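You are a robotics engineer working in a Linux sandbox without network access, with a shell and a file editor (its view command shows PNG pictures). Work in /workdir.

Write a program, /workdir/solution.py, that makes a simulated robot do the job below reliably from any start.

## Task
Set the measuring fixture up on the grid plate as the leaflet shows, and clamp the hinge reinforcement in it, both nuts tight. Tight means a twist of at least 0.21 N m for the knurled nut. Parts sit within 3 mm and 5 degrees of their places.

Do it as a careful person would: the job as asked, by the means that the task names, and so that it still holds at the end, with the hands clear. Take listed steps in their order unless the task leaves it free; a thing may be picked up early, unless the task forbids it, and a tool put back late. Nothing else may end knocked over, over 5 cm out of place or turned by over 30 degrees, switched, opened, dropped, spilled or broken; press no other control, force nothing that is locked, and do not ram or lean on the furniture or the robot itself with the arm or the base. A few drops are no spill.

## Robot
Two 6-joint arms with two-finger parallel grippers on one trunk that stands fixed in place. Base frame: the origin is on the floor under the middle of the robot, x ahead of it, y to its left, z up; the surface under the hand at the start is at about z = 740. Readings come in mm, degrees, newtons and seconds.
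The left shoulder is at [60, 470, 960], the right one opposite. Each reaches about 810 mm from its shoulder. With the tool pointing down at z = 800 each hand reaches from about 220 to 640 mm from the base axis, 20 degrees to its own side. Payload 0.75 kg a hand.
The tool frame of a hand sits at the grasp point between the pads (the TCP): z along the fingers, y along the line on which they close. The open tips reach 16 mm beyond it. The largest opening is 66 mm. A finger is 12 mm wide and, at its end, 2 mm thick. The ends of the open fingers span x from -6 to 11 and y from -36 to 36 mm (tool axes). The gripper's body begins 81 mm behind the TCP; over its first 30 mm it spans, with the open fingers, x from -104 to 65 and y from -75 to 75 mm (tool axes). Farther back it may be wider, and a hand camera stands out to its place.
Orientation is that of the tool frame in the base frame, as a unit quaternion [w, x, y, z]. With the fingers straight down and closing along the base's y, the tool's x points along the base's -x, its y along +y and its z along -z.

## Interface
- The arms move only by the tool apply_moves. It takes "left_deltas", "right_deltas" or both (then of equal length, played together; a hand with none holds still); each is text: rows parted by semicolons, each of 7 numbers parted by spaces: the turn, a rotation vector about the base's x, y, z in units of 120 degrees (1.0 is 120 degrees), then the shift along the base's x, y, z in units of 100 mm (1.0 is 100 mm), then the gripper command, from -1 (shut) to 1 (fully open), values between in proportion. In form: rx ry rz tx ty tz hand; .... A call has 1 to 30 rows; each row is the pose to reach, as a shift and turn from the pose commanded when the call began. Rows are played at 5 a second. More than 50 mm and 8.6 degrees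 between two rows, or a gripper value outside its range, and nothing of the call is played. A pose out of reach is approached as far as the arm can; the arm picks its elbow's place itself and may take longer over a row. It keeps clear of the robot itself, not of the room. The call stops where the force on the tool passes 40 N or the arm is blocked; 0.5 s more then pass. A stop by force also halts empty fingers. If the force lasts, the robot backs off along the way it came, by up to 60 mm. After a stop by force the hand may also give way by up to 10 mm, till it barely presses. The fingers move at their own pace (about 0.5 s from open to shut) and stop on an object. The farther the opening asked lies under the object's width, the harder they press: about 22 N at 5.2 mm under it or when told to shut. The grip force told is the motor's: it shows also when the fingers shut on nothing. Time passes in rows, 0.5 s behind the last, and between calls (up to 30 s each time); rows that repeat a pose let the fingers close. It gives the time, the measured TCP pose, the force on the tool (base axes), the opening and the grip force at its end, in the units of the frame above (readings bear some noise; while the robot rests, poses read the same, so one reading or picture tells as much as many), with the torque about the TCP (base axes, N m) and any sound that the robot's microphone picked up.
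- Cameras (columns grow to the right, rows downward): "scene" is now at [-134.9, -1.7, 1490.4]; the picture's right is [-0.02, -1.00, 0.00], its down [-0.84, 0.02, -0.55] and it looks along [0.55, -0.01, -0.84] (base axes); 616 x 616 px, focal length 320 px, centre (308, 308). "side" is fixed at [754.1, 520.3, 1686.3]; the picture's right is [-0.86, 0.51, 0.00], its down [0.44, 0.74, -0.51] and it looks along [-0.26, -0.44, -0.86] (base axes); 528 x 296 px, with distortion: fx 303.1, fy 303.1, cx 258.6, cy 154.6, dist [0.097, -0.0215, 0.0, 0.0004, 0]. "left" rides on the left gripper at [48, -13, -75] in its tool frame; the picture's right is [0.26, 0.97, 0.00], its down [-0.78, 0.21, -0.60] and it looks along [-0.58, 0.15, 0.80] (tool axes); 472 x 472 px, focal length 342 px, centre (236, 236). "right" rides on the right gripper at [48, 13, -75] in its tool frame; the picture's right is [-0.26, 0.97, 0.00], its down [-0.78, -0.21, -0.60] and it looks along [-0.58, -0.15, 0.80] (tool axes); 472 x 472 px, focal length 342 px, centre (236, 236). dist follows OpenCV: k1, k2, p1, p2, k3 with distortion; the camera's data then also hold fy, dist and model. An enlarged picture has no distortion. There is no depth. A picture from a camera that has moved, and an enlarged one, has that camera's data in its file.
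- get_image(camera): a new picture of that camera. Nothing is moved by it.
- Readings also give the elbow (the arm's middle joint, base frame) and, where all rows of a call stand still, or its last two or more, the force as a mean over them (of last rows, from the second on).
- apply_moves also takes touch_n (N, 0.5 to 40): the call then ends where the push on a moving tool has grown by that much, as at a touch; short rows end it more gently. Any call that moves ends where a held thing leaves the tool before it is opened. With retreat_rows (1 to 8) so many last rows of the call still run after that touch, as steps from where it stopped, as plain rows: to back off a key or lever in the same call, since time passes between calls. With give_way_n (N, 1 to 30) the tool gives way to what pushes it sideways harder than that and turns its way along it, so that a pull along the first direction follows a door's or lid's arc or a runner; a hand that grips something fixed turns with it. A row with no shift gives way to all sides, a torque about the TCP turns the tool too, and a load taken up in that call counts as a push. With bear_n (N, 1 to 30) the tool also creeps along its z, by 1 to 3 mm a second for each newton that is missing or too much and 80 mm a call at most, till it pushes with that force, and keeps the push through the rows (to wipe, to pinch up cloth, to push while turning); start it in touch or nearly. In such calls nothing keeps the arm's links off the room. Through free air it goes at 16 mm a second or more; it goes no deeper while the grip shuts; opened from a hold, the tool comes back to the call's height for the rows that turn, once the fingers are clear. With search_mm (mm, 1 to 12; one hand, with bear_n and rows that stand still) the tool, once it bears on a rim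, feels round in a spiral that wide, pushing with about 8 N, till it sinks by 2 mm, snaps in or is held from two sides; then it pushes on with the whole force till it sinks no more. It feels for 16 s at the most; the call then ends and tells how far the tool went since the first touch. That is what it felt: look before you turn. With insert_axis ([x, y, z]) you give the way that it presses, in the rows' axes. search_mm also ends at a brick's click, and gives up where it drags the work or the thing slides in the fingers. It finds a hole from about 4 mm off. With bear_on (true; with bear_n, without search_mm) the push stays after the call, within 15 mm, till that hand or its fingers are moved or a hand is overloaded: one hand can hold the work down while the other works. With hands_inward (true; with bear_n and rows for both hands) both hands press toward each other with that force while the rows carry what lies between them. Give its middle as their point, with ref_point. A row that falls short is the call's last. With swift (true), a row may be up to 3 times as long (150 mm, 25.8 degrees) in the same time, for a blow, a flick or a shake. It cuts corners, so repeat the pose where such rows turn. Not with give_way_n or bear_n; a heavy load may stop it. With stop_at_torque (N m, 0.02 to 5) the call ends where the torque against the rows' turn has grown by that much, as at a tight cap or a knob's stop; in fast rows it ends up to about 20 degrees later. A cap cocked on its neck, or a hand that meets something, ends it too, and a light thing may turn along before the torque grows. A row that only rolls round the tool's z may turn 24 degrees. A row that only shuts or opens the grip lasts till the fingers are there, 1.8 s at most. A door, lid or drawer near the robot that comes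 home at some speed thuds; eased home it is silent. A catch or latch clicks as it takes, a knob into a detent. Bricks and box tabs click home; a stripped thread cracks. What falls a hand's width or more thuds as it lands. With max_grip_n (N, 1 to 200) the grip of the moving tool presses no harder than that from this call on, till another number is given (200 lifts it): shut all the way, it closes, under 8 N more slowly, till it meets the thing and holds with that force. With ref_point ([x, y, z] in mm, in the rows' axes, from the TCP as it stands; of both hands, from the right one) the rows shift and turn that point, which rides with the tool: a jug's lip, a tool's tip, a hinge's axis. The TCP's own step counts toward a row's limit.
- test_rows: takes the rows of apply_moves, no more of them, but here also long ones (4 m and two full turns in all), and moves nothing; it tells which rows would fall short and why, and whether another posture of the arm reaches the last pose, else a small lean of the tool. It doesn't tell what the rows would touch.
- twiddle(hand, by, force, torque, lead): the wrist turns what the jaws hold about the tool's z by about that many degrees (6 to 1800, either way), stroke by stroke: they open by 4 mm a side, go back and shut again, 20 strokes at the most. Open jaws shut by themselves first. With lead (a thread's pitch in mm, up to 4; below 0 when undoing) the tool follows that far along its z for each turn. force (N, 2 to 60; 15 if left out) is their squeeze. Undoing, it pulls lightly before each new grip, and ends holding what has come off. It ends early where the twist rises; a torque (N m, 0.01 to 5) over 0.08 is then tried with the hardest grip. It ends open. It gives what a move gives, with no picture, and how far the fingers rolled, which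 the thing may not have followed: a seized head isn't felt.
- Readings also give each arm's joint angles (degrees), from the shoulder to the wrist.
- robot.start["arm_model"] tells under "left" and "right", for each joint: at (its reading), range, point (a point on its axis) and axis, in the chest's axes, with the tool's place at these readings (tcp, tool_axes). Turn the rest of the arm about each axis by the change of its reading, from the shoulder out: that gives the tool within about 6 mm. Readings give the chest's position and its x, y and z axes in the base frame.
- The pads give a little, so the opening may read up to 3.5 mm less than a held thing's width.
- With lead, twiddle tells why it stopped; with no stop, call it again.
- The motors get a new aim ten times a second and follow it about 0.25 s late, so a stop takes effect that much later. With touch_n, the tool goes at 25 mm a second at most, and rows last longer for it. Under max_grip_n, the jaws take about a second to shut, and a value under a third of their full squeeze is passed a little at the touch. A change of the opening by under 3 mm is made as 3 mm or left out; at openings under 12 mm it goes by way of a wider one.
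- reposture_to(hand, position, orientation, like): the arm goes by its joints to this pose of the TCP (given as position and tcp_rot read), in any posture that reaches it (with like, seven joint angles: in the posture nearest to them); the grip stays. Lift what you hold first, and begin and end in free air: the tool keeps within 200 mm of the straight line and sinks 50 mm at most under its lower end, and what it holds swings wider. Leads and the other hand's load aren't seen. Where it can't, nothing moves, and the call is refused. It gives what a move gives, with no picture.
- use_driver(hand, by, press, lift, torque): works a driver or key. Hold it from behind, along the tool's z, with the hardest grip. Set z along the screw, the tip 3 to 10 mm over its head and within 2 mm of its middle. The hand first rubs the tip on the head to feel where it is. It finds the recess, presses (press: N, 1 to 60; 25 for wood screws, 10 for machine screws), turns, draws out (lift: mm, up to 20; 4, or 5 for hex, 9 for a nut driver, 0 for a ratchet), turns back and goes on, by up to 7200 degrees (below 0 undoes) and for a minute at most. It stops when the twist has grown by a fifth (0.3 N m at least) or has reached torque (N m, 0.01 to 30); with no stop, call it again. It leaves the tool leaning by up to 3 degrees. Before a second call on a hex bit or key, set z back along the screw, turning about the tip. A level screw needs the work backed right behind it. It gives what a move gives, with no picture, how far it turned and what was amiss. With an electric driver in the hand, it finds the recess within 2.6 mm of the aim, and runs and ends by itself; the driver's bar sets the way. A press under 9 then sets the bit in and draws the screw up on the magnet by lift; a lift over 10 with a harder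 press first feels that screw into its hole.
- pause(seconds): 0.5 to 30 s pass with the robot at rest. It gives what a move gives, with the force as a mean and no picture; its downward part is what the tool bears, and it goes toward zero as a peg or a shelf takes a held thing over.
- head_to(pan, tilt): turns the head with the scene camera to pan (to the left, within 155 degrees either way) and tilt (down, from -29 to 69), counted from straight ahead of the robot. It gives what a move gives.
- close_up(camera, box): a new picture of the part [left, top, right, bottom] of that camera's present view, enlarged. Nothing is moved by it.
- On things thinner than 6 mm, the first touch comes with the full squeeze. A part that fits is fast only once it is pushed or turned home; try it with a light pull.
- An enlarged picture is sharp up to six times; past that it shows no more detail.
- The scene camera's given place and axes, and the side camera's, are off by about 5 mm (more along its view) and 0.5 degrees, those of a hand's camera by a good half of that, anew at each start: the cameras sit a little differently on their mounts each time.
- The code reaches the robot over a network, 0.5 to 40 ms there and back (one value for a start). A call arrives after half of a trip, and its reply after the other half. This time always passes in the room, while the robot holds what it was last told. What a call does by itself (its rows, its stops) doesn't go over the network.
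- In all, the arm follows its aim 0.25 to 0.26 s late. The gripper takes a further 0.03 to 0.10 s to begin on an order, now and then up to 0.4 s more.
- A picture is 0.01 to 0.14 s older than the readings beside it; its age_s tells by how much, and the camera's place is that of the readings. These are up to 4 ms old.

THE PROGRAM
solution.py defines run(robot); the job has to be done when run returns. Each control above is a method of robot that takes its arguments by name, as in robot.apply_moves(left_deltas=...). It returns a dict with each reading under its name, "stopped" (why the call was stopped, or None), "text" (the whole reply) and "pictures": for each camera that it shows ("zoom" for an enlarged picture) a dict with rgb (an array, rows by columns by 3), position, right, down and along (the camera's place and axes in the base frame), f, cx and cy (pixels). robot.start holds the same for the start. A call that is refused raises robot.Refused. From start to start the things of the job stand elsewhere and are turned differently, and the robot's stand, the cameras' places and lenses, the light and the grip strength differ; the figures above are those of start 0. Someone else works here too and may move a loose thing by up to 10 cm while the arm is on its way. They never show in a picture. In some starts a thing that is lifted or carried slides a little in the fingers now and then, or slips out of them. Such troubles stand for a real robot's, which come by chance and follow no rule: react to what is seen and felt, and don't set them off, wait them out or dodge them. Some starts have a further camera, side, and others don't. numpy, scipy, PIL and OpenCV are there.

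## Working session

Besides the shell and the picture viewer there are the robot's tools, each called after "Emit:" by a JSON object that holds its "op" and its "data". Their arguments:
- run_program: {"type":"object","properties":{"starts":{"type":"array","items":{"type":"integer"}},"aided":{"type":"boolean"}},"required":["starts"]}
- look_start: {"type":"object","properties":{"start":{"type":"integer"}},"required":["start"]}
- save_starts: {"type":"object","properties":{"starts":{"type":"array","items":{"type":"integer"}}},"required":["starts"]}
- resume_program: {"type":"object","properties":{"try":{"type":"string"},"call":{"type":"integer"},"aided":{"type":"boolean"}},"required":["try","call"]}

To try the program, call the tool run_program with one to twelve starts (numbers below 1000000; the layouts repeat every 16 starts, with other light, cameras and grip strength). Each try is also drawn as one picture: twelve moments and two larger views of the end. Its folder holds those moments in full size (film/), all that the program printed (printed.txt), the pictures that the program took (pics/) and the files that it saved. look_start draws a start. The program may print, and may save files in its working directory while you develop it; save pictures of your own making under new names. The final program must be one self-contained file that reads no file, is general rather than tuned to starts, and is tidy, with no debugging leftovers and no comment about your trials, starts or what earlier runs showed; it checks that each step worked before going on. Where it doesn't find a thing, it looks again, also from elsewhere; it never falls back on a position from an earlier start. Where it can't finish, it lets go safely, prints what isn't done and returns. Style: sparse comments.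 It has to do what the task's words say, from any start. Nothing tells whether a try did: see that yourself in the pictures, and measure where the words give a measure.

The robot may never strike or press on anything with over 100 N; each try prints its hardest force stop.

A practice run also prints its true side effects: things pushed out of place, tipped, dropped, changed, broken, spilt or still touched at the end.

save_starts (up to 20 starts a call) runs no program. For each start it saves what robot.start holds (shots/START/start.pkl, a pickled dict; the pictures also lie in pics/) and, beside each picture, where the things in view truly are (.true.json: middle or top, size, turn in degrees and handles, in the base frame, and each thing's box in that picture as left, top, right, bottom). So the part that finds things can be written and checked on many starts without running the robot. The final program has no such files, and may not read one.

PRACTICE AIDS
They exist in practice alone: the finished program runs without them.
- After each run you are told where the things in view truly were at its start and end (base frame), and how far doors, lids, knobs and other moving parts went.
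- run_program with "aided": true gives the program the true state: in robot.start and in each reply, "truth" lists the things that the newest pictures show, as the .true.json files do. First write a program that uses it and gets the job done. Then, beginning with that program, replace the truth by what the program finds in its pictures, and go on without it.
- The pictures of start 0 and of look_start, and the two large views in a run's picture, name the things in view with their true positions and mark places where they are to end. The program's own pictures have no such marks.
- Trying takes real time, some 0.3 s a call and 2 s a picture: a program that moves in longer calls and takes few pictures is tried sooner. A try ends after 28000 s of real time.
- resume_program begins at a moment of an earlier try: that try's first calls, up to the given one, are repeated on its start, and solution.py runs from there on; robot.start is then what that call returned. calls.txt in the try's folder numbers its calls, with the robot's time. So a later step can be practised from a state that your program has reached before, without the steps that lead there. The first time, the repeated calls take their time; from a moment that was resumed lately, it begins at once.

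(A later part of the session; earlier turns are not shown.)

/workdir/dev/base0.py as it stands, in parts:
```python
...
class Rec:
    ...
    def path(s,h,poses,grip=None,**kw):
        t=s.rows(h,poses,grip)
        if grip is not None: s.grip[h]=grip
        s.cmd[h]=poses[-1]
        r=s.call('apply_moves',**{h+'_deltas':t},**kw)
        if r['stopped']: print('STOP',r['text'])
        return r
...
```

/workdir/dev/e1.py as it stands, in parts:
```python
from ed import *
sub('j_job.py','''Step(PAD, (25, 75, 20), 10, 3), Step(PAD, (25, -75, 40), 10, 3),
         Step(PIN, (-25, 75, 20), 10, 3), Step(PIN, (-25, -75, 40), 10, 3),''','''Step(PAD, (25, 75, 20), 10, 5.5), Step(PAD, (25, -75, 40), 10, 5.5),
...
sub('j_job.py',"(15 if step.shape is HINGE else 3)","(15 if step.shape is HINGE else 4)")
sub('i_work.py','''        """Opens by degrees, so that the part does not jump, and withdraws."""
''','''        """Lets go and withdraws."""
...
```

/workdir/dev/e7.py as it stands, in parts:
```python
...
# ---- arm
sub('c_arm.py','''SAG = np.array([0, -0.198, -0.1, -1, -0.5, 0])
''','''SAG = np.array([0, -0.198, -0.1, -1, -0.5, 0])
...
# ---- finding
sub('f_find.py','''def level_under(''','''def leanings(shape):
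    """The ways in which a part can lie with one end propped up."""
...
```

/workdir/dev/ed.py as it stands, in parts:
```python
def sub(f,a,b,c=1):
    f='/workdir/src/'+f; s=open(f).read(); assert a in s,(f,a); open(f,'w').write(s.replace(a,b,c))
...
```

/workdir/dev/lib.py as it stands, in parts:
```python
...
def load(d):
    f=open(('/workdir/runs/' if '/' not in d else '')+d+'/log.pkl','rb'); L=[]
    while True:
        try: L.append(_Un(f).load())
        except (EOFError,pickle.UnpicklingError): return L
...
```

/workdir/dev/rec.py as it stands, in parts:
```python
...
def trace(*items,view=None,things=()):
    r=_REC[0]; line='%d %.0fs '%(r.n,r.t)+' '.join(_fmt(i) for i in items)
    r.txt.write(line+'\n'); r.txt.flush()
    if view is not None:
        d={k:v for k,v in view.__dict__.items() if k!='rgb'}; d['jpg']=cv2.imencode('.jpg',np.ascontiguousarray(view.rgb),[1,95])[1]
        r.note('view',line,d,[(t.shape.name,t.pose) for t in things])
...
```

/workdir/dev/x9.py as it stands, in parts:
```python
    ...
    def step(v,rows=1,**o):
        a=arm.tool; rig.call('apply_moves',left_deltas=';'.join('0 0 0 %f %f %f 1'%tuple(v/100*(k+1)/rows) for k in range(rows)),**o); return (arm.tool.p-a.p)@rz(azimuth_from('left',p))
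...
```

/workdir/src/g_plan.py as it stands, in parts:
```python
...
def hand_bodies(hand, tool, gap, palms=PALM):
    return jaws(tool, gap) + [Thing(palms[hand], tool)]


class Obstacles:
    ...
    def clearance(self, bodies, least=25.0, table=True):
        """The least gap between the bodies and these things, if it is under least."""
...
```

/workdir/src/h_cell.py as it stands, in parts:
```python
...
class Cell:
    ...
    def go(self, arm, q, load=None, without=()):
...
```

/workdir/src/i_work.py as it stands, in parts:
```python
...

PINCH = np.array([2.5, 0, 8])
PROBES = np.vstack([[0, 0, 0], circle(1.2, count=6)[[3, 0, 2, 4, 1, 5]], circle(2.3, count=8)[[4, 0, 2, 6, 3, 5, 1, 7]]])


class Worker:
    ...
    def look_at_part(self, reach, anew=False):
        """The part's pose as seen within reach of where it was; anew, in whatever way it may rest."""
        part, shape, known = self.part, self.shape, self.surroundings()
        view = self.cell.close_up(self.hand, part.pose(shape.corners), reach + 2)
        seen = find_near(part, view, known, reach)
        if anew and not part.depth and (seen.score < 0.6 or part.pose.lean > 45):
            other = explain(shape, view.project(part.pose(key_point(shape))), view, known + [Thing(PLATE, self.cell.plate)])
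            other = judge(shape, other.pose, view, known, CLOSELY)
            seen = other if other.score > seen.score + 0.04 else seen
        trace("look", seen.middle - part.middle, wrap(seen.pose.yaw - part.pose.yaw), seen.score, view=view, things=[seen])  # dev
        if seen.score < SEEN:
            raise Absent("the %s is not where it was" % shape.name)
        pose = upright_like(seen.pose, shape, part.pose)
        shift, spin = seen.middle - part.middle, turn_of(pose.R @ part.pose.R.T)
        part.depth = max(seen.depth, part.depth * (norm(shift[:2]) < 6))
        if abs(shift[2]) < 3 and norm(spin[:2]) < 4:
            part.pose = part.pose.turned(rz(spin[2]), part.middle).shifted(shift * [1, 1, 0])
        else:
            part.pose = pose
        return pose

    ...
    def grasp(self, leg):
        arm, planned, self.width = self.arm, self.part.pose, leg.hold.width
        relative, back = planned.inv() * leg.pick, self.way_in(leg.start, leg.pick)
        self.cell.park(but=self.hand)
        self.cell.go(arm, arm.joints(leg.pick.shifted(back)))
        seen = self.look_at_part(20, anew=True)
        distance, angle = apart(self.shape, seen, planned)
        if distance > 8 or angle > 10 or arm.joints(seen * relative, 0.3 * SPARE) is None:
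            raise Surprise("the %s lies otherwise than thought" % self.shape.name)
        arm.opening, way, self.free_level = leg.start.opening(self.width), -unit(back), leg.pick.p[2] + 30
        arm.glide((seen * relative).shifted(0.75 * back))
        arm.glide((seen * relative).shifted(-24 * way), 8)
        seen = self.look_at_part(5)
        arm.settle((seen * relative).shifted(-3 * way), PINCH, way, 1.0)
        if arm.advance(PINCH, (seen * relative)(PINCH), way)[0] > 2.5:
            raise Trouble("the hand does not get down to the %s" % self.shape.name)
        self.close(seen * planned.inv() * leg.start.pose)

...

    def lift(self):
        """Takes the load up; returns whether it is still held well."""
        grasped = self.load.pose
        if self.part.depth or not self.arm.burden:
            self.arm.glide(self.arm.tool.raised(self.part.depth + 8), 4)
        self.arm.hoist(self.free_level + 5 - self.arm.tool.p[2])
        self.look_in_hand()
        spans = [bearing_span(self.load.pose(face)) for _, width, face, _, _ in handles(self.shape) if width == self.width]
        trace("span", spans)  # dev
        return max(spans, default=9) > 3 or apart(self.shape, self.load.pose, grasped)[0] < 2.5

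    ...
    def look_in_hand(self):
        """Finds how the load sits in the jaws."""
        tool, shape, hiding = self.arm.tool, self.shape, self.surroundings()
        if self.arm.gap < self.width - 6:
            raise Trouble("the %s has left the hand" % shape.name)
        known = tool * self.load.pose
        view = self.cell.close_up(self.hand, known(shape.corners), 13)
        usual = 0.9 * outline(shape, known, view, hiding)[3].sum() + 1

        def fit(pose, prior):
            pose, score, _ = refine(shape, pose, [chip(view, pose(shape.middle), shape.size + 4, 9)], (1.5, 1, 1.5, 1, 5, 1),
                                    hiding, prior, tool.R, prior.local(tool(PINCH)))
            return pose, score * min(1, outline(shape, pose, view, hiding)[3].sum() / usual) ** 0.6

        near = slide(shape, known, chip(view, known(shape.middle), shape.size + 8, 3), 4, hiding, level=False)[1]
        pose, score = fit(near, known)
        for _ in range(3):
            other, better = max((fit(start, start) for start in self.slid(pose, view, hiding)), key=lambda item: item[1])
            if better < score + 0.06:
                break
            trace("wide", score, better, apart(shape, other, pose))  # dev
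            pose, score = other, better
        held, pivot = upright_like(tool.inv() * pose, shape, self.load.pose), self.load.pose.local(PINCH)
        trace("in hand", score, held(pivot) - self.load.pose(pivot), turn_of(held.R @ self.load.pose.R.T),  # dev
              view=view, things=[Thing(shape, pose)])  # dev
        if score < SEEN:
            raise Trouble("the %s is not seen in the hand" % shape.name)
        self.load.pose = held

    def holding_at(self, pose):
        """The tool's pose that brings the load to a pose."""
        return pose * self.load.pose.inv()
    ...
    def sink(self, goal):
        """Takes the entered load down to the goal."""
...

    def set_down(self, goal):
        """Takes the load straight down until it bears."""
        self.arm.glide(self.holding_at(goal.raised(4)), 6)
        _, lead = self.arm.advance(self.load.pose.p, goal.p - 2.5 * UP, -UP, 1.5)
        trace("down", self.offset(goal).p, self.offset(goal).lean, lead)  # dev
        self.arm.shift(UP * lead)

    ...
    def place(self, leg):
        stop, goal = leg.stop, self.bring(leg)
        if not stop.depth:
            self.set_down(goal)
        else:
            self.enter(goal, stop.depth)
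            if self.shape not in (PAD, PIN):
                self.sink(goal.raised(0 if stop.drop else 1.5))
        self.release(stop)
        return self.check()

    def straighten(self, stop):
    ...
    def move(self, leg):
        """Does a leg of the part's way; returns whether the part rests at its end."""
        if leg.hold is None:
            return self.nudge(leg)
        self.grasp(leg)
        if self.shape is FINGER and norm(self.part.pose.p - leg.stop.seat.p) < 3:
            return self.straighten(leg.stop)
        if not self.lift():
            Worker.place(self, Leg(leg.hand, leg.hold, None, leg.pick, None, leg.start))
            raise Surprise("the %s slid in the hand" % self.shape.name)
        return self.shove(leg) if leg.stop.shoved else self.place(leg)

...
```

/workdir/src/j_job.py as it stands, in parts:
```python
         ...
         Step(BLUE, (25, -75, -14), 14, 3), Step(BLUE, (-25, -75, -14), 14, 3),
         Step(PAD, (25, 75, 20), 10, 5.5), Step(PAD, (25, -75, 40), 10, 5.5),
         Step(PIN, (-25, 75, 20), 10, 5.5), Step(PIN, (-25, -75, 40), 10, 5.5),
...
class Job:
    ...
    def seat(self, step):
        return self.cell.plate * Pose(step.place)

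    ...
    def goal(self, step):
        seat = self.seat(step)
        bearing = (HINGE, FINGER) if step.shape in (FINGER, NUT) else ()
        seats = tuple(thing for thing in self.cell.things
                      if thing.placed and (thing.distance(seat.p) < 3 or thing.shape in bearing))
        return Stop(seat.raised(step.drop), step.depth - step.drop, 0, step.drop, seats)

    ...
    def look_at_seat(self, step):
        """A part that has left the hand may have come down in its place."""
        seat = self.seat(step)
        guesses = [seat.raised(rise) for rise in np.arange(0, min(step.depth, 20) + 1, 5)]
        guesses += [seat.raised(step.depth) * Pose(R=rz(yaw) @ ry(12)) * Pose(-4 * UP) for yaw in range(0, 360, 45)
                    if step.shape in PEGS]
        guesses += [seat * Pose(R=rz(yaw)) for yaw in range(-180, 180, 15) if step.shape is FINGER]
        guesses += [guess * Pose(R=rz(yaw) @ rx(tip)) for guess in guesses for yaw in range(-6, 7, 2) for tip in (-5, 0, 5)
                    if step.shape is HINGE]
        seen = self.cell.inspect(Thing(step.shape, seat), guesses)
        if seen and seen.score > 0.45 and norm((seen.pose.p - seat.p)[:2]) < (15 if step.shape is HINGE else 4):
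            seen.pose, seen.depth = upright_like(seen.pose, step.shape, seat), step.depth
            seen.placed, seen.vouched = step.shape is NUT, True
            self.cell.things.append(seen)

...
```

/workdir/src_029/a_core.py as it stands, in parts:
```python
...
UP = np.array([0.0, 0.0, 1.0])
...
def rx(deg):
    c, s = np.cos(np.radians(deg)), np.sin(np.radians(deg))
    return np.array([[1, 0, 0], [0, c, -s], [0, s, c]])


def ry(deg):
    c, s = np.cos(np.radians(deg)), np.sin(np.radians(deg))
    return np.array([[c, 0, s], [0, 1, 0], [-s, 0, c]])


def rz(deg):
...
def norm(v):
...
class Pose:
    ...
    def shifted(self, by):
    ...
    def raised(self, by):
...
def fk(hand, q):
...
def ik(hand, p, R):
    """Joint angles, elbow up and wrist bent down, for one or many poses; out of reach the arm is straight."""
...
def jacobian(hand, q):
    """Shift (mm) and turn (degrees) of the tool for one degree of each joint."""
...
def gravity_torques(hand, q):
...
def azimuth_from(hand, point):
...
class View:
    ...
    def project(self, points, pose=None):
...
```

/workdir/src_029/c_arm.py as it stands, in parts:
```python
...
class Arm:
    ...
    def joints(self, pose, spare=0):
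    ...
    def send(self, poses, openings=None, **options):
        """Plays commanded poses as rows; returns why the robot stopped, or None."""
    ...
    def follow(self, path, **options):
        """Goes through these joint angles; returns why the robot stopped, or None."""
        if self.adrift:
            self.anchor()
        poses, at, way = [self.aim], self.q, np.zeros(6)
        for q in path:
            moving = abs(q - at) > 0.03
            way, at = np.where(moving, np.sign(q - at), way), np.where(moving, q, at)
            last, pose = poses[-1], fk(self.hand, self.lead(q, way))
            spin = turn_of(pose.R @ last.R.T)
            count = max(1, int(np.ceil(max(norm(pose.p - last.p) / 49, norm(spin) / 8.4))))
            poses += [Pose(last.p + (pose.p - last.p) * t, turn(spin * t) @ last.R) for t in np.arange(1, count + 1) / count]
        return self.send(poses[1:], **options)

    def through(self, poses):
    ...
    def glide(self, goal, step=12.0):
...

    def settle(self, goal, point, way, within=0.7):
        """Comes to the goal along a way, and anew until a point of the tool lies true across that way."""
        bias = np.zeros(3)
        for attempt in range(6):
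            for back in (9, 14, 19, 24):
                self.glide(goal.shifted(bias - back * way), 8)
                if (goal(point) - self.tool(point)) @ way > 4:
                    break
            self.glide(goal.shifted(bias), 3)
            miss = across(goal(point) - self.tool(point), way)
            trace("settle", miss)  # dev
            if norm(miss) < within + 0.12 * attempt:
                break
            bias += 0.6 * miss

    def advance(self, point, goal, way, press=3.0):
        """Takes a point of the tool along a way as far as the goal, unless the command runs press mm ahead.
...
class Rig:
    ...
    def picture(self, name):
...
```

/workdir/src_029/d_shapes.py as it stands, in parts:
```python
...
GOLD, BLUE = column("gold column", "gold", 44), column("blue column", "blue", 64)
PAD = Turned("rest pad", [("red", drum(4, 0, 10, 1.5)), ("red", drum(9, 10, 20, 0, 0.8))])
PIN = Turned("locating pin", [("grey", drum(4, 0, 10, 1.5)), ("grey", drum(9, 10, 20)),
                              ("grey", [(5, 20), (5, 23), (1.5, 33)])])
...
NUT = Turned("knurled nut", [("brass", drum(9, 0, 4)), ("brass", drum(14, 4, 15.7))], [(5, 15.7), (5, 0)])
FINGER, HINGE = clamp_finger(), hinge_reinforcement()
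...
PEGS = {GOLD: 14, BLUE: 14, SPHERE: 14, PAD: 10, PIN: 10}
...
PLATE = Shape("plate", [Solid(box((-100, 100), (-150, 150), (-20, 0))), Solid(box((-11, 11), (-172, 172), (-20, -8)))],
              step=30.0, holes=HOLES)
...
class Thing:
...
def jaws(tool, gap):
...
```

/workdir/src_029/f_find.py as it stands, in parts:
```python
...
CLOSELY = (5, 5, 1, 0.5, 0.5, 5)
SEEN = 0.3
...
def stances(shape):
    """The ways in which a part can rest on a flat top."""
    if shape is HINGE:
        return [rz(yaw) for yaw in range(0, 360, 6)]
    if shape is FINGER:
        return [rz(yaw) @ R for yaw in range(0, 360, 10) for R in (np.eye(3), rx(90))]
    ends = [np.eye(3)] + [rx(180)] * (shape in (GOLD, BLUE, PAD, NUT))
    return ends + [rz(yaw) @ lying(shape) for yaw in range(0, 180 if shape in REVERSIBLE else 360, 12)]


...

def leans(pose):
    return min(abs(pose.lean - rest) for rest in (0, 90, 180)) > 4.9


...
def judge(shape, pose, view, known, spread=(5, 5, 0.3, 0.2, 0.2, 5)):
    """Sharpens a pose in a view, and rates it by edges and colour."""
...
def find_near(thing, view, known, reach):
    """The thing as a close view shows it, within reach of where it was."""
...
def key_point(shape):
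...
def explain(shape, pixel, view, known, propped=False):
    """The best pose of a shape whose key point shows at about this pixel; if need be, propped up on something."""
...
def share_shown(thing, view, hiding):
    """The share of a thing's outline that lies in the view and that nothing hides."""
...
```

```bash
cd /workdir/dev && grep -n "def jacobian" -A10 ../src/a_core.py | cut -c1-160; cat > e2.py <<'E'
from ed import *
sub('j_job.py','10, 5.5)','10, 3)',4)
sub('j_job.py','''        guesses += [seat.raised(step.depth) * Pose(R=rz(yaw) @ ry(12)) * Pose(-4 * UP) for yaw in range(0, 360, 45)
                    if step.shape in PEGS]
''','''        guesses += cocked(step.shape, seat)
''')
sub('f_find.py','''    ends = [np.eye(3)] + [rx(180)] * (shape in (GOLD, BLUE, PAD, NUT))
''','''    ends = [np.eye(3)] + [rx(180)] * (shape in (GOLD, BLUE, PAD, NUT))
    ends += [rz(yaw) @ ry(59.5) for yaw in range(0, 360, 15) if shape in (PAD, PIN)]
''')
sub('f_find.py','''def leans(pose):''','''def cocked(shape, seat):
    """The ways in which a peg can hang in the mouth of its hole."""
    return [seat.raised(PEGS[shape]) * Pose(R=rz(yaw) @ ry(12)) * Pose(-4 * UP) for yaw in range(0, 360, 45) if shape in PEGS]


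def leans(pose):''')
sub('i_work.py','''        seen = find_near(part, view, known, reach)
        if anew and not part.depth and (seen.score < 0.6 or part.pose.lean > 45):
            other = explain(shape, view.project(part.pose(key_point(shape))), view, known + [Thing(PLATE, self.cell.plate)])
            other = judge(shape, other.pose, view, known, CLOSELY)
            seen = other if other.score > seen.score + 0.04 else seen
''','''        if share_shown(part, view, known) < 0.3:
            trace("hidden", share_shown(part, view, known), view=view, things=[part])  # dev
            return part.pose
        seen, others = find_near(part, view, known, reach), []
        if anew and part.depth and seen.score < 0.6:
            others = [find_near(Thing(shape, pose), view, known, 3) for pose in cocked(shape, part.pose)]
        elif anew and not part.depth and (seen.score < 0.6 or part.pose.lean > 45):
            other = explain(shape, view.project(part.pose(key_point(shape))), view, known + [Thing(PLATE, self.cell.plate)])
            others = [judge(shape, other.pose, view, known, CLOSELY)]
        seen = max([seen] + others, key=lambda thing: thing.score + (thing is seen) * (0.15 if part.depth else 0.04))
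''')
sub('i_work.py','''        arm.settle((seen * relative).shifted(-3 * way), PINCH, way, 1.0)
        if arm.advance(PINCH, (seen * relative)(PINCH), way)[0] > 2.5:
''','''        miss = arm.settle((seen * relative).shifted(-3 * way), PINCH, way, 1.0)
        if miss > 4 or arm.advance(PINCH, (seen * relative)(PINCH), way)[0] > 2.5:
''')
sub('c_arm.py','''            bias += 0.6 * miss
''','''            bias += 0.6 * miss
        return norm(miss)
''')
sub('c_arm.py','''until a point of the tool lies true across that way."""''','''until a point of the tool lies true across that way; returns its miss."""''')
sub('c_arm.py','''        return self.send(poses[1:], **options)
''','''        stopped = self.send(poses[1:], **options)
        if norm(fk(self.hand, self.q).p - fk(self.hand, path[-1]).p) > 13:
            trace("adrift", fk(self.hand, self.q).p - fk(self.hand, path[-1]).p) if not stopped else None  # dev
            self.adrift = True
        return stopped
''')
sub('c_arm.py','''    def settle(self''','''    def trim(self, by):
        """Moves the tool a little sideways by the wrist alone, which has the least friction."""
        command, weights = ik(self.hand, self.aim.p, self.aim.R), np.array([[1, 1, 0.35, 0.4, 0.4, 0.4]]).T
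        command[3:] += np.linalg.lstsq(weights * jacobian(self.hand, self.q)[:, 3:], np.r_[by[:2], np.zeros(4)], rcond=None)[0]
        self.send([fk(self.hand, command)])

    def settle(self''')
sub('i_work.py','''        self.load.pose = held

''','''        self.load.pose = held
        return view

''')
sub('i_work.py','"""Finds how the load sits in the jaws."""','"""Finds how the load sits in the jaws; returns the picture."""')
sub('i_work.py','''    def set_down(self''','''    def centre(self, goal, columns):
        """Takes the load's peg off the wall of its hole, from which a light part jumps when it is let go."""
        for attempt in range(4):
            view, axis = self.look_in_hand(), goal.p
            hiding = jaws(self.arm.tool, self.arm.gap) + [Thing(self.shape, self.arm.tool * self.load.pose)]
            for column in columns:
                seen = judge(column.shape, column.pose, view, hiding, (1, 1, 0.3, 0.2, 0.2, 0.2))
                axis = axis + (seen.middle - column.middle) * (seen.score > SEEN)
            for trims in range(4):
                miss = axis - self.arm.tool(self.load.pose.p)
                trace("centre", attempt, miss, axis - goal.p)  # dev
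                if norm(miss[:2]) < (0.3 if trims else 0.5):
                    break
                self.arm.trim(miss)
            if not trims:
                break

    def set_down(self''')
sub('i_work.py','''            if self.shape not in (PAD, PIN):
                self.sink(goal.raised(0 if stop.drop else 1.5))
''','''            self.sink(goal.raised(0 if stop.drop else 1.5))
            if self.shape in (PAD, PIN):
                self.centre(goal, [thing for thing in stop.seats if thing.shape in (GOLD, BLUE)])
''')
sub('i_work.py','''norm(self.part.pose.p - leg.stop.seat.p) < 3:''','''self.part.depth and norm(self.part.pose.p - leg.stop.seat.p) < 8:''')
sub('i_work.py','''    def lift(self):
        """Takes the load up; returns whether it is still held well."""
        grasped = self.load.pose
        if self.part.depth or not self.arm.burden:
            self.arm.glide(self.arm.tool.raised(self.part.depth + 8), 4)
''','''    def draw_in(self):
        """Draws a heavy load along the table, to where the arm is strong enough to lift it."""
        arm, options = self.arm, []
        obstacles = Obstacles([thing for thing in self.cell.others(self.part) if thing.distance(arm.tool.p) < 330])
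        for swing in (0, -25, 25, -50, 50):
            way = -rz(azimuth_from(self.hand, arm.tool.p) + swing)[:, 0]
            for distance in range(0, 80, 4):
                tool = arm.tool.shifted(distance * way)
                q, bodies = arm.joints(tool), hand_bodies(self.hand, tool, arm.gap) + [Thing(self.shape, tool * self.load.pose)]
                if q is None or (distance and obstacles.clearance(bodies, 6, table=False) < 5):
                    break
                options.append((max(gravity_torques(self.hand, q)[1], LIFTING_TORQUE) + distance / 500, distance * way))
        by = min(options, key=lambda option: option[0])[1]
        if by.any():
            burden, arm.burden = arm.burden, 0.0
            arm.glide(arm.tool.shifted(by), 2)
            arm.burden = burden
            trace("drawn", by, gravity_torques(self.hand, arm.q)[1], arm.force)  # dev

    def lift(self):
        """Takes the load up; returns whether it is still held well."""
        grasped = self.load.pose
        if self.shape is HINGE and not self.part.depth:
            self.draw_in()
        else:
            self.arm.glide(self.arm.tool.raised(self.part.depth + 8), 4)
''')
sub('i_work.py','''PINCH = np.array([2.5, 0, 8])
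''','''PINCH = np.array([2.5, 0, 8])
LIFTING_TORQUE = 8.6
''')
E
python3 e2.py; grep -n "^MASSES\|^PEGS" ../src/*.py; cd ..; python3 dev/build.py rec.py; ls runs/041_start38 | grep -E "^ck(2[0-9][0-9])"; ls runs/041_start42 | grep -E "^ck(4[5-9][0-9])"; ls runs/041_start37/pics | grep -E "^3[45][0-9].*png" | tr '\n' ' '; cat runs/041_start37/pics/345_zoom.json | tr -d ' \n' | cut -c1-300
```

```text
164:def jacobian(hand, q):
165-    """Shift (mm) and turn (degrees) of the tool for one degree of each joint."""
166-    tool, points, axes = chain(hand, q)
167-    return np.vstack([np.radians(np.cross(axes, tool.p - points)).T, axes.T])
168-
169-
170-def gravity_torques(hand, q):
171-    tool, points, axes = chain(hand, q)
172-    base, elbow, wrist = points[0], points[2], points[4]
173-    x, z = tool.R[:, 0], tool.R[:, 2]
174-    centres = np.array([base + 0.73 * (elbow - base), elbow + 0.35 * (wrist - elbow),
../src/d_shapes.py:181:PEGS = {GOLD: 14, BLUE: 14, SPHERE: 14, PAD: 10, PIN: 10}
../src/d_shapes.py:182:MASSES = {HINGE: 0.33, SPHERE: 0.1}
2807 lines
ck213.pkl
ck246.pkl
ck294.pkl
ck479.pkl
341_zoom.png 344_zoom.png 345_zoom.png 346_zoom.png 348_zoom.png 351_zoom.png 358_zoom.png {"position":[-127.8,-0.0,1499.3],"right":[0.0003,-1.0,0.0],"down":[-0.7669,-0.0002,-0.6418],"along":[0.6418,0.0002,-0.7669],"f":1116.9,"cx":314.0,"cy":297.8,"age_s":0.094}
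```

```bash
cd /workdir && ls && ls runs | tail -15 && wc -l src/*.py solution.py && cat dev/build.py
```

```text
dev
pics
runs
shots
solution.py
src
src_028
src_029
start0
tmp
tools_m.py
039_start5
040_start22
040_start5
041_start32
041_start33
041_start34
041_start35
041_start36
041_start37
041_start38
041_start39
041_start40
041_start41
041_start42
041_start43
   239 src/a_core.py
   207 src/b_plate.py
   260 src/c_arm.py
   220 src/d_shapes.py
   110 src/e_fit.py
   273 src/f_find.py
   457 src/g_plan.py
   236 src/h_cell.py
   521 src/i_work.py
   228 src/j_job.py
  2807 solution.py
  5558 total
"""build.py [exp files...]: concatenates src (+ dev extras) into solution.py"""
import sys,glob
s=''.join(open(f).read() for f in sorted(glob.glob('/workdir/src/*.py')))
for f in sys.argv[1:]: s+='\n\n'+open('/workdir/dev/'+f).read()
open('/workdir/solution.py','w').write(s); compile(s,'solution.py','exec'); print(len(s.splitlines()),'lines')
```

```bash
cd /workdir && cat src/a_core.py src/c_arm.py
```

```text
"""Sets up the measuring fixture on the grid plate and clamps the hinge reinforcement in it."""
import collections
import contextlib
import copy
import functools
import itertools
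from dataclasses import dataclass

import cv2
import numpy as np
from scipy.optimize import least_squares
from scipy.spatial import ConvexHull
from scipy.spatial.transform import Rotation

cv2.setNumThreads(1)

# ---------------------------------------------------------------- geometry (mm, degrees)

UP = np.array([0.0, 0.0, 1.0])
DOWN = np.diag([-1.0, 1.0, -1.0])
TABLE = 740.0


def rx(deg):
    c, s = np.cos(np.radians(deg)), np.sin(np.radians(deg))
    return np.array([[1, 0, 0], [0, c, -s], [0, s, c]])


def ry(deg):
    c, s = np.cos(np.radians(deg)), np.sin(np.radians(deg))
    return np.array([[c, 0, s], [0, 1, 0], [-s, 0, c]])


def rz(deg):
    c, s = np.cos(np.radians(deg)), np.sin(np.radians(deg))
    return np.array([[c, -s, 0], [s, c, 0], [0, 0, 1]])


def turn(vector):
    return cv2.Rodrigues(np.radians(np.asarray(vector, float)))[0]


def turn_of(R):
    return Rotation.from_matrix(R).as_rotvec(degrees=True)


def norm(v):
    return np.linalg.norm(v, axis=-1)


def unit(v):
    return v / np.maximum(norm(v), 1e-9)[..., None]


def across(v, way):
    return v - (v @ way) * way


def wrap(deg):
    return (deg + 180) % 360 - 180


def heading(v):
    return np.degrees(np.arctan2(v[1], v[0]))


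def between(a, b):
    """The shortest turn that takes direction a to direction b."""
    axis = np.cross(a, b)
    return turn(unit(axis) * np.degrees(np.arctan2(norm(axis), a @ b)))


def orthonormal(M):
    u, _, v = np.linalg.svd(M)
    return u @ v


class Pose:
    def __init__(self, p=(0, 0, 0), R=None):
        self.p = np.array(p, float)
        self.R = np.eye(3) if R is None else R

    def __mul__(self, other):
        return Pose(self.p + self.R @ other.p, self.R @ other.R)

    def __call__(self, points):
        return np.asarray(points, float) @ self.R.T + self.p

    def inv(self):
        return Pose(-self.R.T @ self.p, self.R.T)

    def local(self, points):
        return (np.asarray(points, float) - self.p) @ self.R

    def shifted(self, by):
        return Pose(self.p + by, self.R)

    def raised(self, by):
        return Pose(self.p + UP * by, self.R)

    def turned(self, R, about):
        return Pose(about + R @ (self.p - about), R @ self.R)

    def nudged(self, v):
        """Moved by a shift v[:3] and a turn v[3:], both in its own axes."""
        return self * Pose(v[:3], turn(v[3:]))

    @property
    def yaw(self):
        return heading(self.R[:, 0])

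    @property
    def lean(self):
        return np.degrees(np.arccos(np.clip(self.R[2, 2], -1, 1)))


# ---------------------------------------------------------------- the arms' kinematics

SIDE = {"left": 1.0, "right": -1.0}
SHOULDER = {h: np.array([60.0, 470.0 * s, 960.0]) for h, s in SIDE.items()}
UPPER_ARM, FOREARM, HAND = np.array([59.55, 0.0, 300.0]), 300.0, 199.74
FLANGE = np.array([[0.0, 0, 1], [0, 1, 0], [-1, 0, 0]])
CAMERA = {h: Pose([48.0, -12.6 * s, -74.6],
                  orthonormal(np.array([[0.2561 * s, -0.776, -0.5764],
                                        [0.9666, 0.206 * s, 0.1524 * s],
                                        [0.0, -0.5962, 0.8028]])))
          for h, s in SIDE.items()}


def chain(hand, q):
    """The tool's pose, and a point on each joint's axis with that axis."""
    s, base = SIDE[hand], SHOULDER[hand]
    R1 = rz(-s * q[0])
    R2 = R1 @ ry(q[1])
    R3 = R2 @ ry(q[2] - 90)
    R4 = R3 @ rx(-s * q[3])
    R5 = R4 @ ry(q[4])
    elbow = base + R2 @ UPPER_ARM
    wrist = elbow + FOREARM * R3[:, 0]
    tool = Pose(wrist + HAND * R5[:, 0], R5 @ rx(-s * q[5]) @ FLANGE)
    axes = np.array([-s * UP, R1[:, 1], R1[:, 1], -s * R3[:, 0], R4[:, 1], -s * R5[:, 0]])
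    return tool, np.array([base, base, elbow, elbow, wrist, wrist]), axes


def fk(hand, q):
    return chain(hand, q)[0]


def ik(hand, p, R):
    """Joint angles, elbow up and wrist bent down, for one or many poses; out of reach the arm is straight."""
    s, w = SIDE[hand], p - HAND * R[..., 2] - SHOULDER[hand]
    a, offset = norm(UPPER_ARM), np.arctan2(UPPER_ARM[0], UPPER_ARM[2])
    c = np.clip(((w * w).sum(-1) - a * a - FOREARM ** 2) / (2 * a * FOREARM), -1, 1)
    q1, q3 = np.arctan2(w[..., 1], w[..., 0]), np.arccos(c) + offset
    q2 = np.arctan2(norm(w[..., :2]), w[..., 2]) - np.arctan2(FOREARM * np.sqrt(1 - c * c), a + FOREARM * c) - offset
    rise = q2 + q3
    forward = np.stack([np.cos(q1) * np.sin(rise), np.sin(q1) * np.sin(rise), np.cos(rise)], -1)
    aside = np.stack([-np.sin(q1), np.cos(q1), 0 * q1], -1)
    M = np.stack([forward, aside, np.cross(forward, aside)], -2) @ R @ FLANGE.T
    return np.degrees(np.stack([-s * q1, q2, q3, -s * np.arctan2(M[..., 1, 0], -M[..., 2, 0]),
                                np.arccos(np.clip(M[..., 0, 0], -1, 1)), -s * np.arctan2(M[..., 0, 1], M[..., 0, 2])], -1))


def jacobian(hand, q):
    """Shift (mm) and turn (degrees) of the tool for one degree of each joint."""
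    tool, points, axes = chain(hand, q)
    return np.vstack([np.radians(np.cross(axes, tool.p - points)).T, axes.T])


def gravity_torques(hand, q):
    tool, points, axes = chain(hand, q)
    base, elbow, wrist = points[0], points[2], points[4]
    x, z = tool.R[:, 0], tool.R[:, 2]
    centres = np.array([base + 0.73 * (elbow - base), elbow + 0.35 * (wrist - elbow),
                        elbow + 0.84 * (wrist - elbow), wrist + 47 * z,
                        wrist + 95 * z - 34 * x, wrist + 150 * z])
    masses = np.array([0.79, 0.32, 0.41, 0.115, 0.42, 0.17])
    carried = np.array([1, 2, 3, 4, 5, 5])[None, :] >= np.arange(6)[:, None]
    levers = ((centres[None] - points[:, None]) * (carried * masses)[..., None]).sum(1)
    return (np.cross(levers, -0.00981 * UP) * axes).sum(1)


def read_pose(reply, hand):
    w, x, y, z = reply[hand + "_tcp_rot"]
    return Pose(reply[hand + "_position"], Rotation.from_quat([x, y, z, w]).as_matrix())


def read_joints(reply, hand):
    """The joint readings, sharpened by the finer reading of the tool's place."""
    q = np.delete(np.array(reply[hand + "_joint angles"], float), 2)
    seen, have = read_pose(reply, hand), fk(hand, q)
    miss = np.r_[seen.p - have.p, turn_of(seen.R @ have.R.T)]
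    weights = 1 / np.array([0.1, 0.1, 0.1, 0.05, 0.05, 0.05])
    A = np.vstack([jacobian(hand, q) * weights[:, None], np.eye(6) / 0.05])
    return q + np.linalg.lstsq(A, np.r_[miss * weights, np.zeros(6)], rcond=None)[0]


def tool_axes(azimuth, tilt):
    """Fingers down, then tipped by tilt toward the azimuth; they close level."""
    return rz(azimuth) @ ry(-tilt) @ DOWN


def azimuth_from(hand, point):
    return heading(np.asarray(point) - SHOULDER[hand])


# ---------------------------------------------------------------- pictures

class View:
    """A picture with the pose of its camera (x right, y down, z along)."""

    def __init__(self, picture):
        self.rgb = np.asarray(picture["rgb"])[..., :3]
        self.f = float(picture["f"])
        self.centre = np.array([picture["cx"], picture["cy"]], float) - 0.5
        self.size = np.array(self.rgb.shape[1::-1])
        axes = np.column_stack([picture["right"], picture["down"], picture["along"]])
        self.pose = Pose(picture["position"], orthonormal(axes))

    def project(self, points, pose=None):
        X = (pose or self.pose).local(points)
        return self.centre + self.f * X[..., :2] / np.maximum(X[..., 2:], 1.0)

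    def rays(self, uv):
        xy = (np.asarray(uv, float) - self.centre) / self.f
        return np.concatenate([xy, np.ones_like(xy[..., :1])], -1) @ self.pose.R.T

    def on_level(self, uv, z):
        d = self.rays(uv)
        return self.pose.p + d * ((z - self.pose.p[2]) / np.minimum(d[..., 2], -1e-6))[..., None]

    def inside(self, uv, margin=0):
        return ((uv >= margin) & (uv <= self.size - 1 - margin)).all(-1)


def sample(image, uv):
    flat = np.asarray(uv, np.float32).reshape(-1, uv.shape[-2], 2)
    values = cv2.remap(image, flat, None, cv2.INTER_LINEAR, borderMode=cv2.BORDER_REPLICATE)
    return values.reshape(uv.shape[:-1] + image.shape[2:])


# ---------------------------------------------------------------- moving the soft arms

LIMITS = np.array([[-170, 170], [-100, 69.7], [34, 172], [-170, 170], [6, 123], [-172, 172]])
SPARE = np.array([3, 0.8, 4, 5, 3, 4])
PLAY = np.array([0.12, 0.54, 0.38, 0.08, 0.17, 0.1])
SAG = np.array([0, -0.198, -0.1, -1, -0.5, 0])
YIELD = np.array([0, -0.39, 0, -1, -1.9, 0])
OPEN = 66.0


class Trouble(Exception):
    """A step did not go as planned."""


class Surprise(Trouble):
    """A closer look calls for a new plan."""


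class Absent(Trouble):
    """A part is not seen in its place."""


class Stuck(Trouble):
    """No way to go on is seen."""


def within_limits(q, spare=0):
    return ((q >= LIMITS[:, 0] + spare) & (q <= LIMITS[:, 1] - spare)).all(-1)


def strain(q):
    """How awkward a posture is; endless beyond the limits."""
    shoulder, elbow, roll, pitch, spin = np.moveaxis(q[..., 1:], -1, 0)
    cost = ((np.maximum(shoulder - 64, 0) / 4) ** 2 + (np.maximum(68 - elbow, 0) / 14) ** 2 + (roll / 90) ** 2
            + (np.maximum(30 - pitch, 0) / 16) ** 2 + (np.maximum(pitch - 95, 0) / 25) ** 2 + (spin / 140) ** 2)
    return np.where(within_limits(q), cost, np.inf)


def joint_line(hand, start, goal, step=40.0):
    """Joint angles after start up to the goal, eased in and out, about step mm a row at most."""
    probe = [fk(hand, start + (goal - start) * t) for t in np.linspace(0, 1, 7)]
    length = max(max(norm(b.p - a.p), 5.4 * norm(turn_of(b.R @ a.R.T))) for a, b in zip(probe, probe[1:]))
    count = int(np.ceil(max(6 * length, 4 * abs(goal - start).max(), 1) / step))
    paces = np.r_[0.5, np.ones(count - 1), 0.5] if count > 1 else np.ones(1)
    return [start + (goal - start) * t for t in np.cumsum(paces) / paces.sum()]


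class Arm:
    """One arm. Its commands lead the wanted joint angles by the joints' friction and sag."""

    def __init__(self, rig, hand):
        self.rig, self.hand = rig, hand
        self.opening, self.burden, self.setbacks = OPEN, 0.0, []
        self.read(rig.robot.start)
        self.aim, self.adrift = fk(hand, self.q), True

    def read(self, reply):
        self.q = read_joints(reply, self.hand)
        self.gap = float(reply[self.hand + "_finger_gap"])
        self.squeeze = float(reply[self.hand + "_grasp_force"])
        self.force, self.moment = (np.array(reply[self.hand + name]) for name in ("_wrist_force", "_moment"))

    @property
    def tool(self):
        return self.rig.calibration.tool(self.hand, self.q)

    def joints(self, pose, spare=0):
        q = self.rig.calibration.joints(self.hand, pose)
        return q if within_limits(q, spare) else None

    def misgivings(self, p, R):
        """A cost for tool poses like those at which something went wrong."""
        return sum(2.5 * (norm(p - pose.p) < 50) * np.exp(((R * pose.R).sum((-1, -2)) - 3) / 0.1) for pose in self.setbacks)

    def lead(self, q, way):
        torques, burden = gravity_torques(self.hand, q), -0.00981 * self.burden * np.degrees(jacobian(self.hand, q)[2])
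        return q + SAG * torques + YIELD * burden + way * (PLAY + [0, 0.088 * torques[1], 0, 0, 0, 0])

    def drags(self, start, goal):
        """Whether the stretched arm draws back, in which its friction reads almost as a collision."""
        return goal[1] < start[1] and start[2] < min(goal[2], 50 + 70 * self.burden)

    def by_turns(self, start, goal):
        """Joint angles at which to stop on the way, so that the shoulder lifts before the elbow bends."""
        if not self.drags(start, goal):
            return []
        share = min(1, (51 + 70 * self.burden - start[2]) / (goal[2] - start[2]))
        bent = start + share * (goal - start)
        lifted = bent + [0, -0.6, start[2] - bent[2] - 0.4, 0, 0, 0]
        lifted[4] += bent[2] - start[2]
        return [np.clip(lifted, *LIMITS.T), bent]

    def anchor(self, q=None):
        """Goes by the joints to q, which also makes the commanded pose known again."""
        q = self.lead(self.q if q is None else q, 0)
        self.aim, self.adrift = fk(self.hand, q), False
        x, y, z, w = Rotation.from_matrix(self.aim.R).as_quat()
        self.rig.call("reposture_to", hand=self.hand, position=self.aim.p.tolist(),
                      orientation=[float(w), float(x), float(y), float(z)], like=np.insert(q, 2, 0).tolist())

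    def send(self, poses, openings=None, **options):
        """Plays commanded poses as rows; returns why the robot stopped, or None."""
        rows = list(zip(poses, openings or [self.opening] * len(poses)))
        for batch in (rows[k:k + 30] for k in range(0, len(rows), 30)):
            text = "; ".join(" ".join(f"{v:.6f}" for v in (*turn_of(pose.R @ self.aim.R.T) / 120,
                                                           *(pose.p - self.aim.p) / 100, 2 * opening / OPEN - 1))
                             for pose, opening in batch)
            reply = self.rig.call("apply_moves", **{self.hand + "_deltas": text}, **options)
            self.aim = batch[-1][0]
            if reply["stopped"] or "out of reach" in reply["text"]:
                self.adrift = True
                trace("STOP out of reach", self.q) if not reply["stopped"] else None  # dev
                return reply["stopped"] or "out of reach"
        return None

    def follow(self, path, **options):
        """Goes through these joint angles; returns why the robot stopped, or None."""
        if self.adrift:
            self.anchor()
        poses, at, way = [self.aim], self.q, np.zeros(6)
        for q in path:
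            moving = abs(q - at) > 0.03
            way, at = np.where(moving, np.sign(q - at), way), np.where(moving, q, at)
            last, pose = poses[-1], fk(self.hand, self.lead(q, way))
            spin = turn_of(pose.R @ last.R.T)
            count = max(1, int(np.ceil(max(norm(pose.p - last.p) / 49, norm(spin) / 8.4))))
            poses += [Pose(last.p + (pose.p - last.p) * t, turn(spin * t) @ last.R) for t in np.arange(1, count + 1) / count]
        stopped = self.send(poses[1:], **options)
        if norm(fk(self.hand, self.q).p - fk(self.hand, path[-1]).p) > 13:
            trace("adrift", fk(self.hand, self.q).p - fk(self.hand, path[-1]).p) if not stopped else None  # dev
            self.adrift = True
        return stopped

    def through(self, poses):
        path = [self.joints(pose) for pose in poses]
        if any(q is None for q in path):
            raise Trouble("the %s hand cannot reach" % self.hand)
        return path

    def line(self, goal, step=12.0):
        """Joint angles along the straight way of the tool to the goal."""
        start = self.tool
        spin = turn_of(goal.R @ start.R.T)
        count = int(np.ceil(max(norm(goal.p - start.p), 4 * norm(spin), 0.1) / step))
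        return self.through(Pose(start.p + (goal.p - start.p) * t, turn(spin * t) @ start.R)
                            for t in np.arange(1, count + 1) / count)

    def glide(self, goal, step=12.0):
        for pace in (step, 2.0, 1.0):
            start, path = self.q, self.line(goal, pace)
            if not self.follow(path):
                return
            if not self.drags(start, path[-1]):
                break
        raise Trouble("the %s hand was stopped" % self.hand)

    def hoist(self, height):
        """Raises the tool; a stretched arm lets it drift outward, with the elbow still."""
        goal = self.tool.raised(height)
        q, out = self.joints(goal), unit((goal.p - SHOULDER[self.hand]) * [1, 1, 0])
        if q is not None and self.drags(self.q, q):
            rate = np.linalg.solve(jacobian(self.hand, q), np.r_[out, 0, 0, 0])[2]
            goal = goal.shifted(out * np.clip((self.q[2] - 0.3 - q[2]) / rate, 0, 0.35 * height))
        self.glide(goal, 6)

    def shift(self, by, step=4.0):
        """Moves the command without a turn, which the arm follows most truly; returns why it stopped, or None."""
        count = max(1, int(np.ceil(norm(by) / step)))
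        return self.send([self.aim.shifted(by * t) for t in np.arange(1, count + 1) / count])

    def trim(self, by):
        """Moves the tool a little sideways by the wrist alone, which has the least friction."""
        command, weights = ik(self.hand, self.aim.p, self.aim.R), np.array([[1, 1, 0.35, 0.4, 0.4, 0.4]]).T
        command[3:] += np.linalg.lstsq(weights * jacobian(self.hand, self.q)[:, 3:], np.r_[by[:2], np.zeros(4)], rcond=None)[0]
        self.send([fk(self.hand, command)])

    def settle(self, goal, point, way, within=0.7):
        """Comes to the goal along a way, and anew until a point of the tool lies true across that way; returns its miss."""
        bias = np.zeros(3)
        for attempt in range(6):
            for back in (9, 14, 19, 24):
                self.glide(goal.shifted(bias - back * way), 8)
                if (goal(point) - self.tool(point)) @ way > 4:
                    break
            self.glide(goal.shifted(bias), 3)
            miss = across(goal(point) - self.tool(point), way)
            trace("settle", miss)  # dev
            if norm(miss) < within + 0.12 * attempt:
                break
            bias += 0.6 * miss
        return norm(miss)

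    def advance(self, point, goal, way, press=3.0):
        """Takes a point of the tool along a way as far as the goal, unless the command runs press mm ahead.

        Returns the way left and that lead."""
        lead = 0.0
        for _ in range(12):
            ahead = (goal - self.tool(point)) @ way
            if ahead < 0.6 or lead > press:
                break
            step = np.clip(ahead, 1.1, 4.5)
            stopped = self.shift(step * way, 2.3)
            lead = press + 1 if stopped else max(0.0, lead + step - ahead + (goal - self.tool(point)) @ way)
        return (goal - self.tool(point)) @ way, lead

    def grip(self, *openings):
        """Takes the jaws through these openings."""
        openings = [min(opening, OPEN) for opening in openings + openings[-1:]]
        self.opening = openings[-1]
        self.send([self.aim] * len(openings), openings)


class Rig:
    """The robot with its two arms and its cameras."""

    def __init__(self, robot):
        self.robot = robot
        self.calibration = Calibration(Pose())
        self.arms = {hand: Arm(self, hand) for hand in SIDE}
        self.lenses = {name: View(picture) for name, picture in robot.start["pictures"].items()}

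    def call(self, name, **arguments):
        try:
            reply = getattr(self.robot, name)(**arguments)
        except self.robot.Refused as refusal:
            raise Trouble("the robot refused: %s" % refusal) from refusal
        if "left_position" in reply:
            for arm in self.arms.values():
                arm.read(reply)
        return reply

    def camera(self, name):
        if name in SIDE:
            return self.arms[name].tool * self.calibration.mount(name)
        return self.lenses[name].pose

    def picture(self, name):
        view = View(self.call("get_image", camera=name)["pictures"][name])
        if name in SIDE:
            view.pose = self.camera(name)
        return view

    def close_up(self, name, points, margin=10.0, most=6.0):
        """An enlarged picture of what lies within margin mm of the points."""
        lens, pose = self.lenses[name], self.camera(name)
        points = np.reshape(points, (-1, 3))
        uv = lens.project(points, pose)
        extra = margin * lens.f / max(pose.local(points)[:, 2].min(), 30)
        side = lens.size.min()
        half = np.clip(np.ptp(uv, axis=0).max() / 2 + extra, side / most / 2, side / 2)
        if half > 0.45 * side and name in SIDE:
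            return self.picture(name)
        middle = np.clip((uv.min(0) + uv.max(0)) / 2 + 0.5, half, lens.size - half)
        reply = self.call("close_up", camera=name, box=np.r_[middle - half, middle + half].tolist())
        view = View(reply["pictures"]["zoom"])
        view.pose = pose
        return view
```

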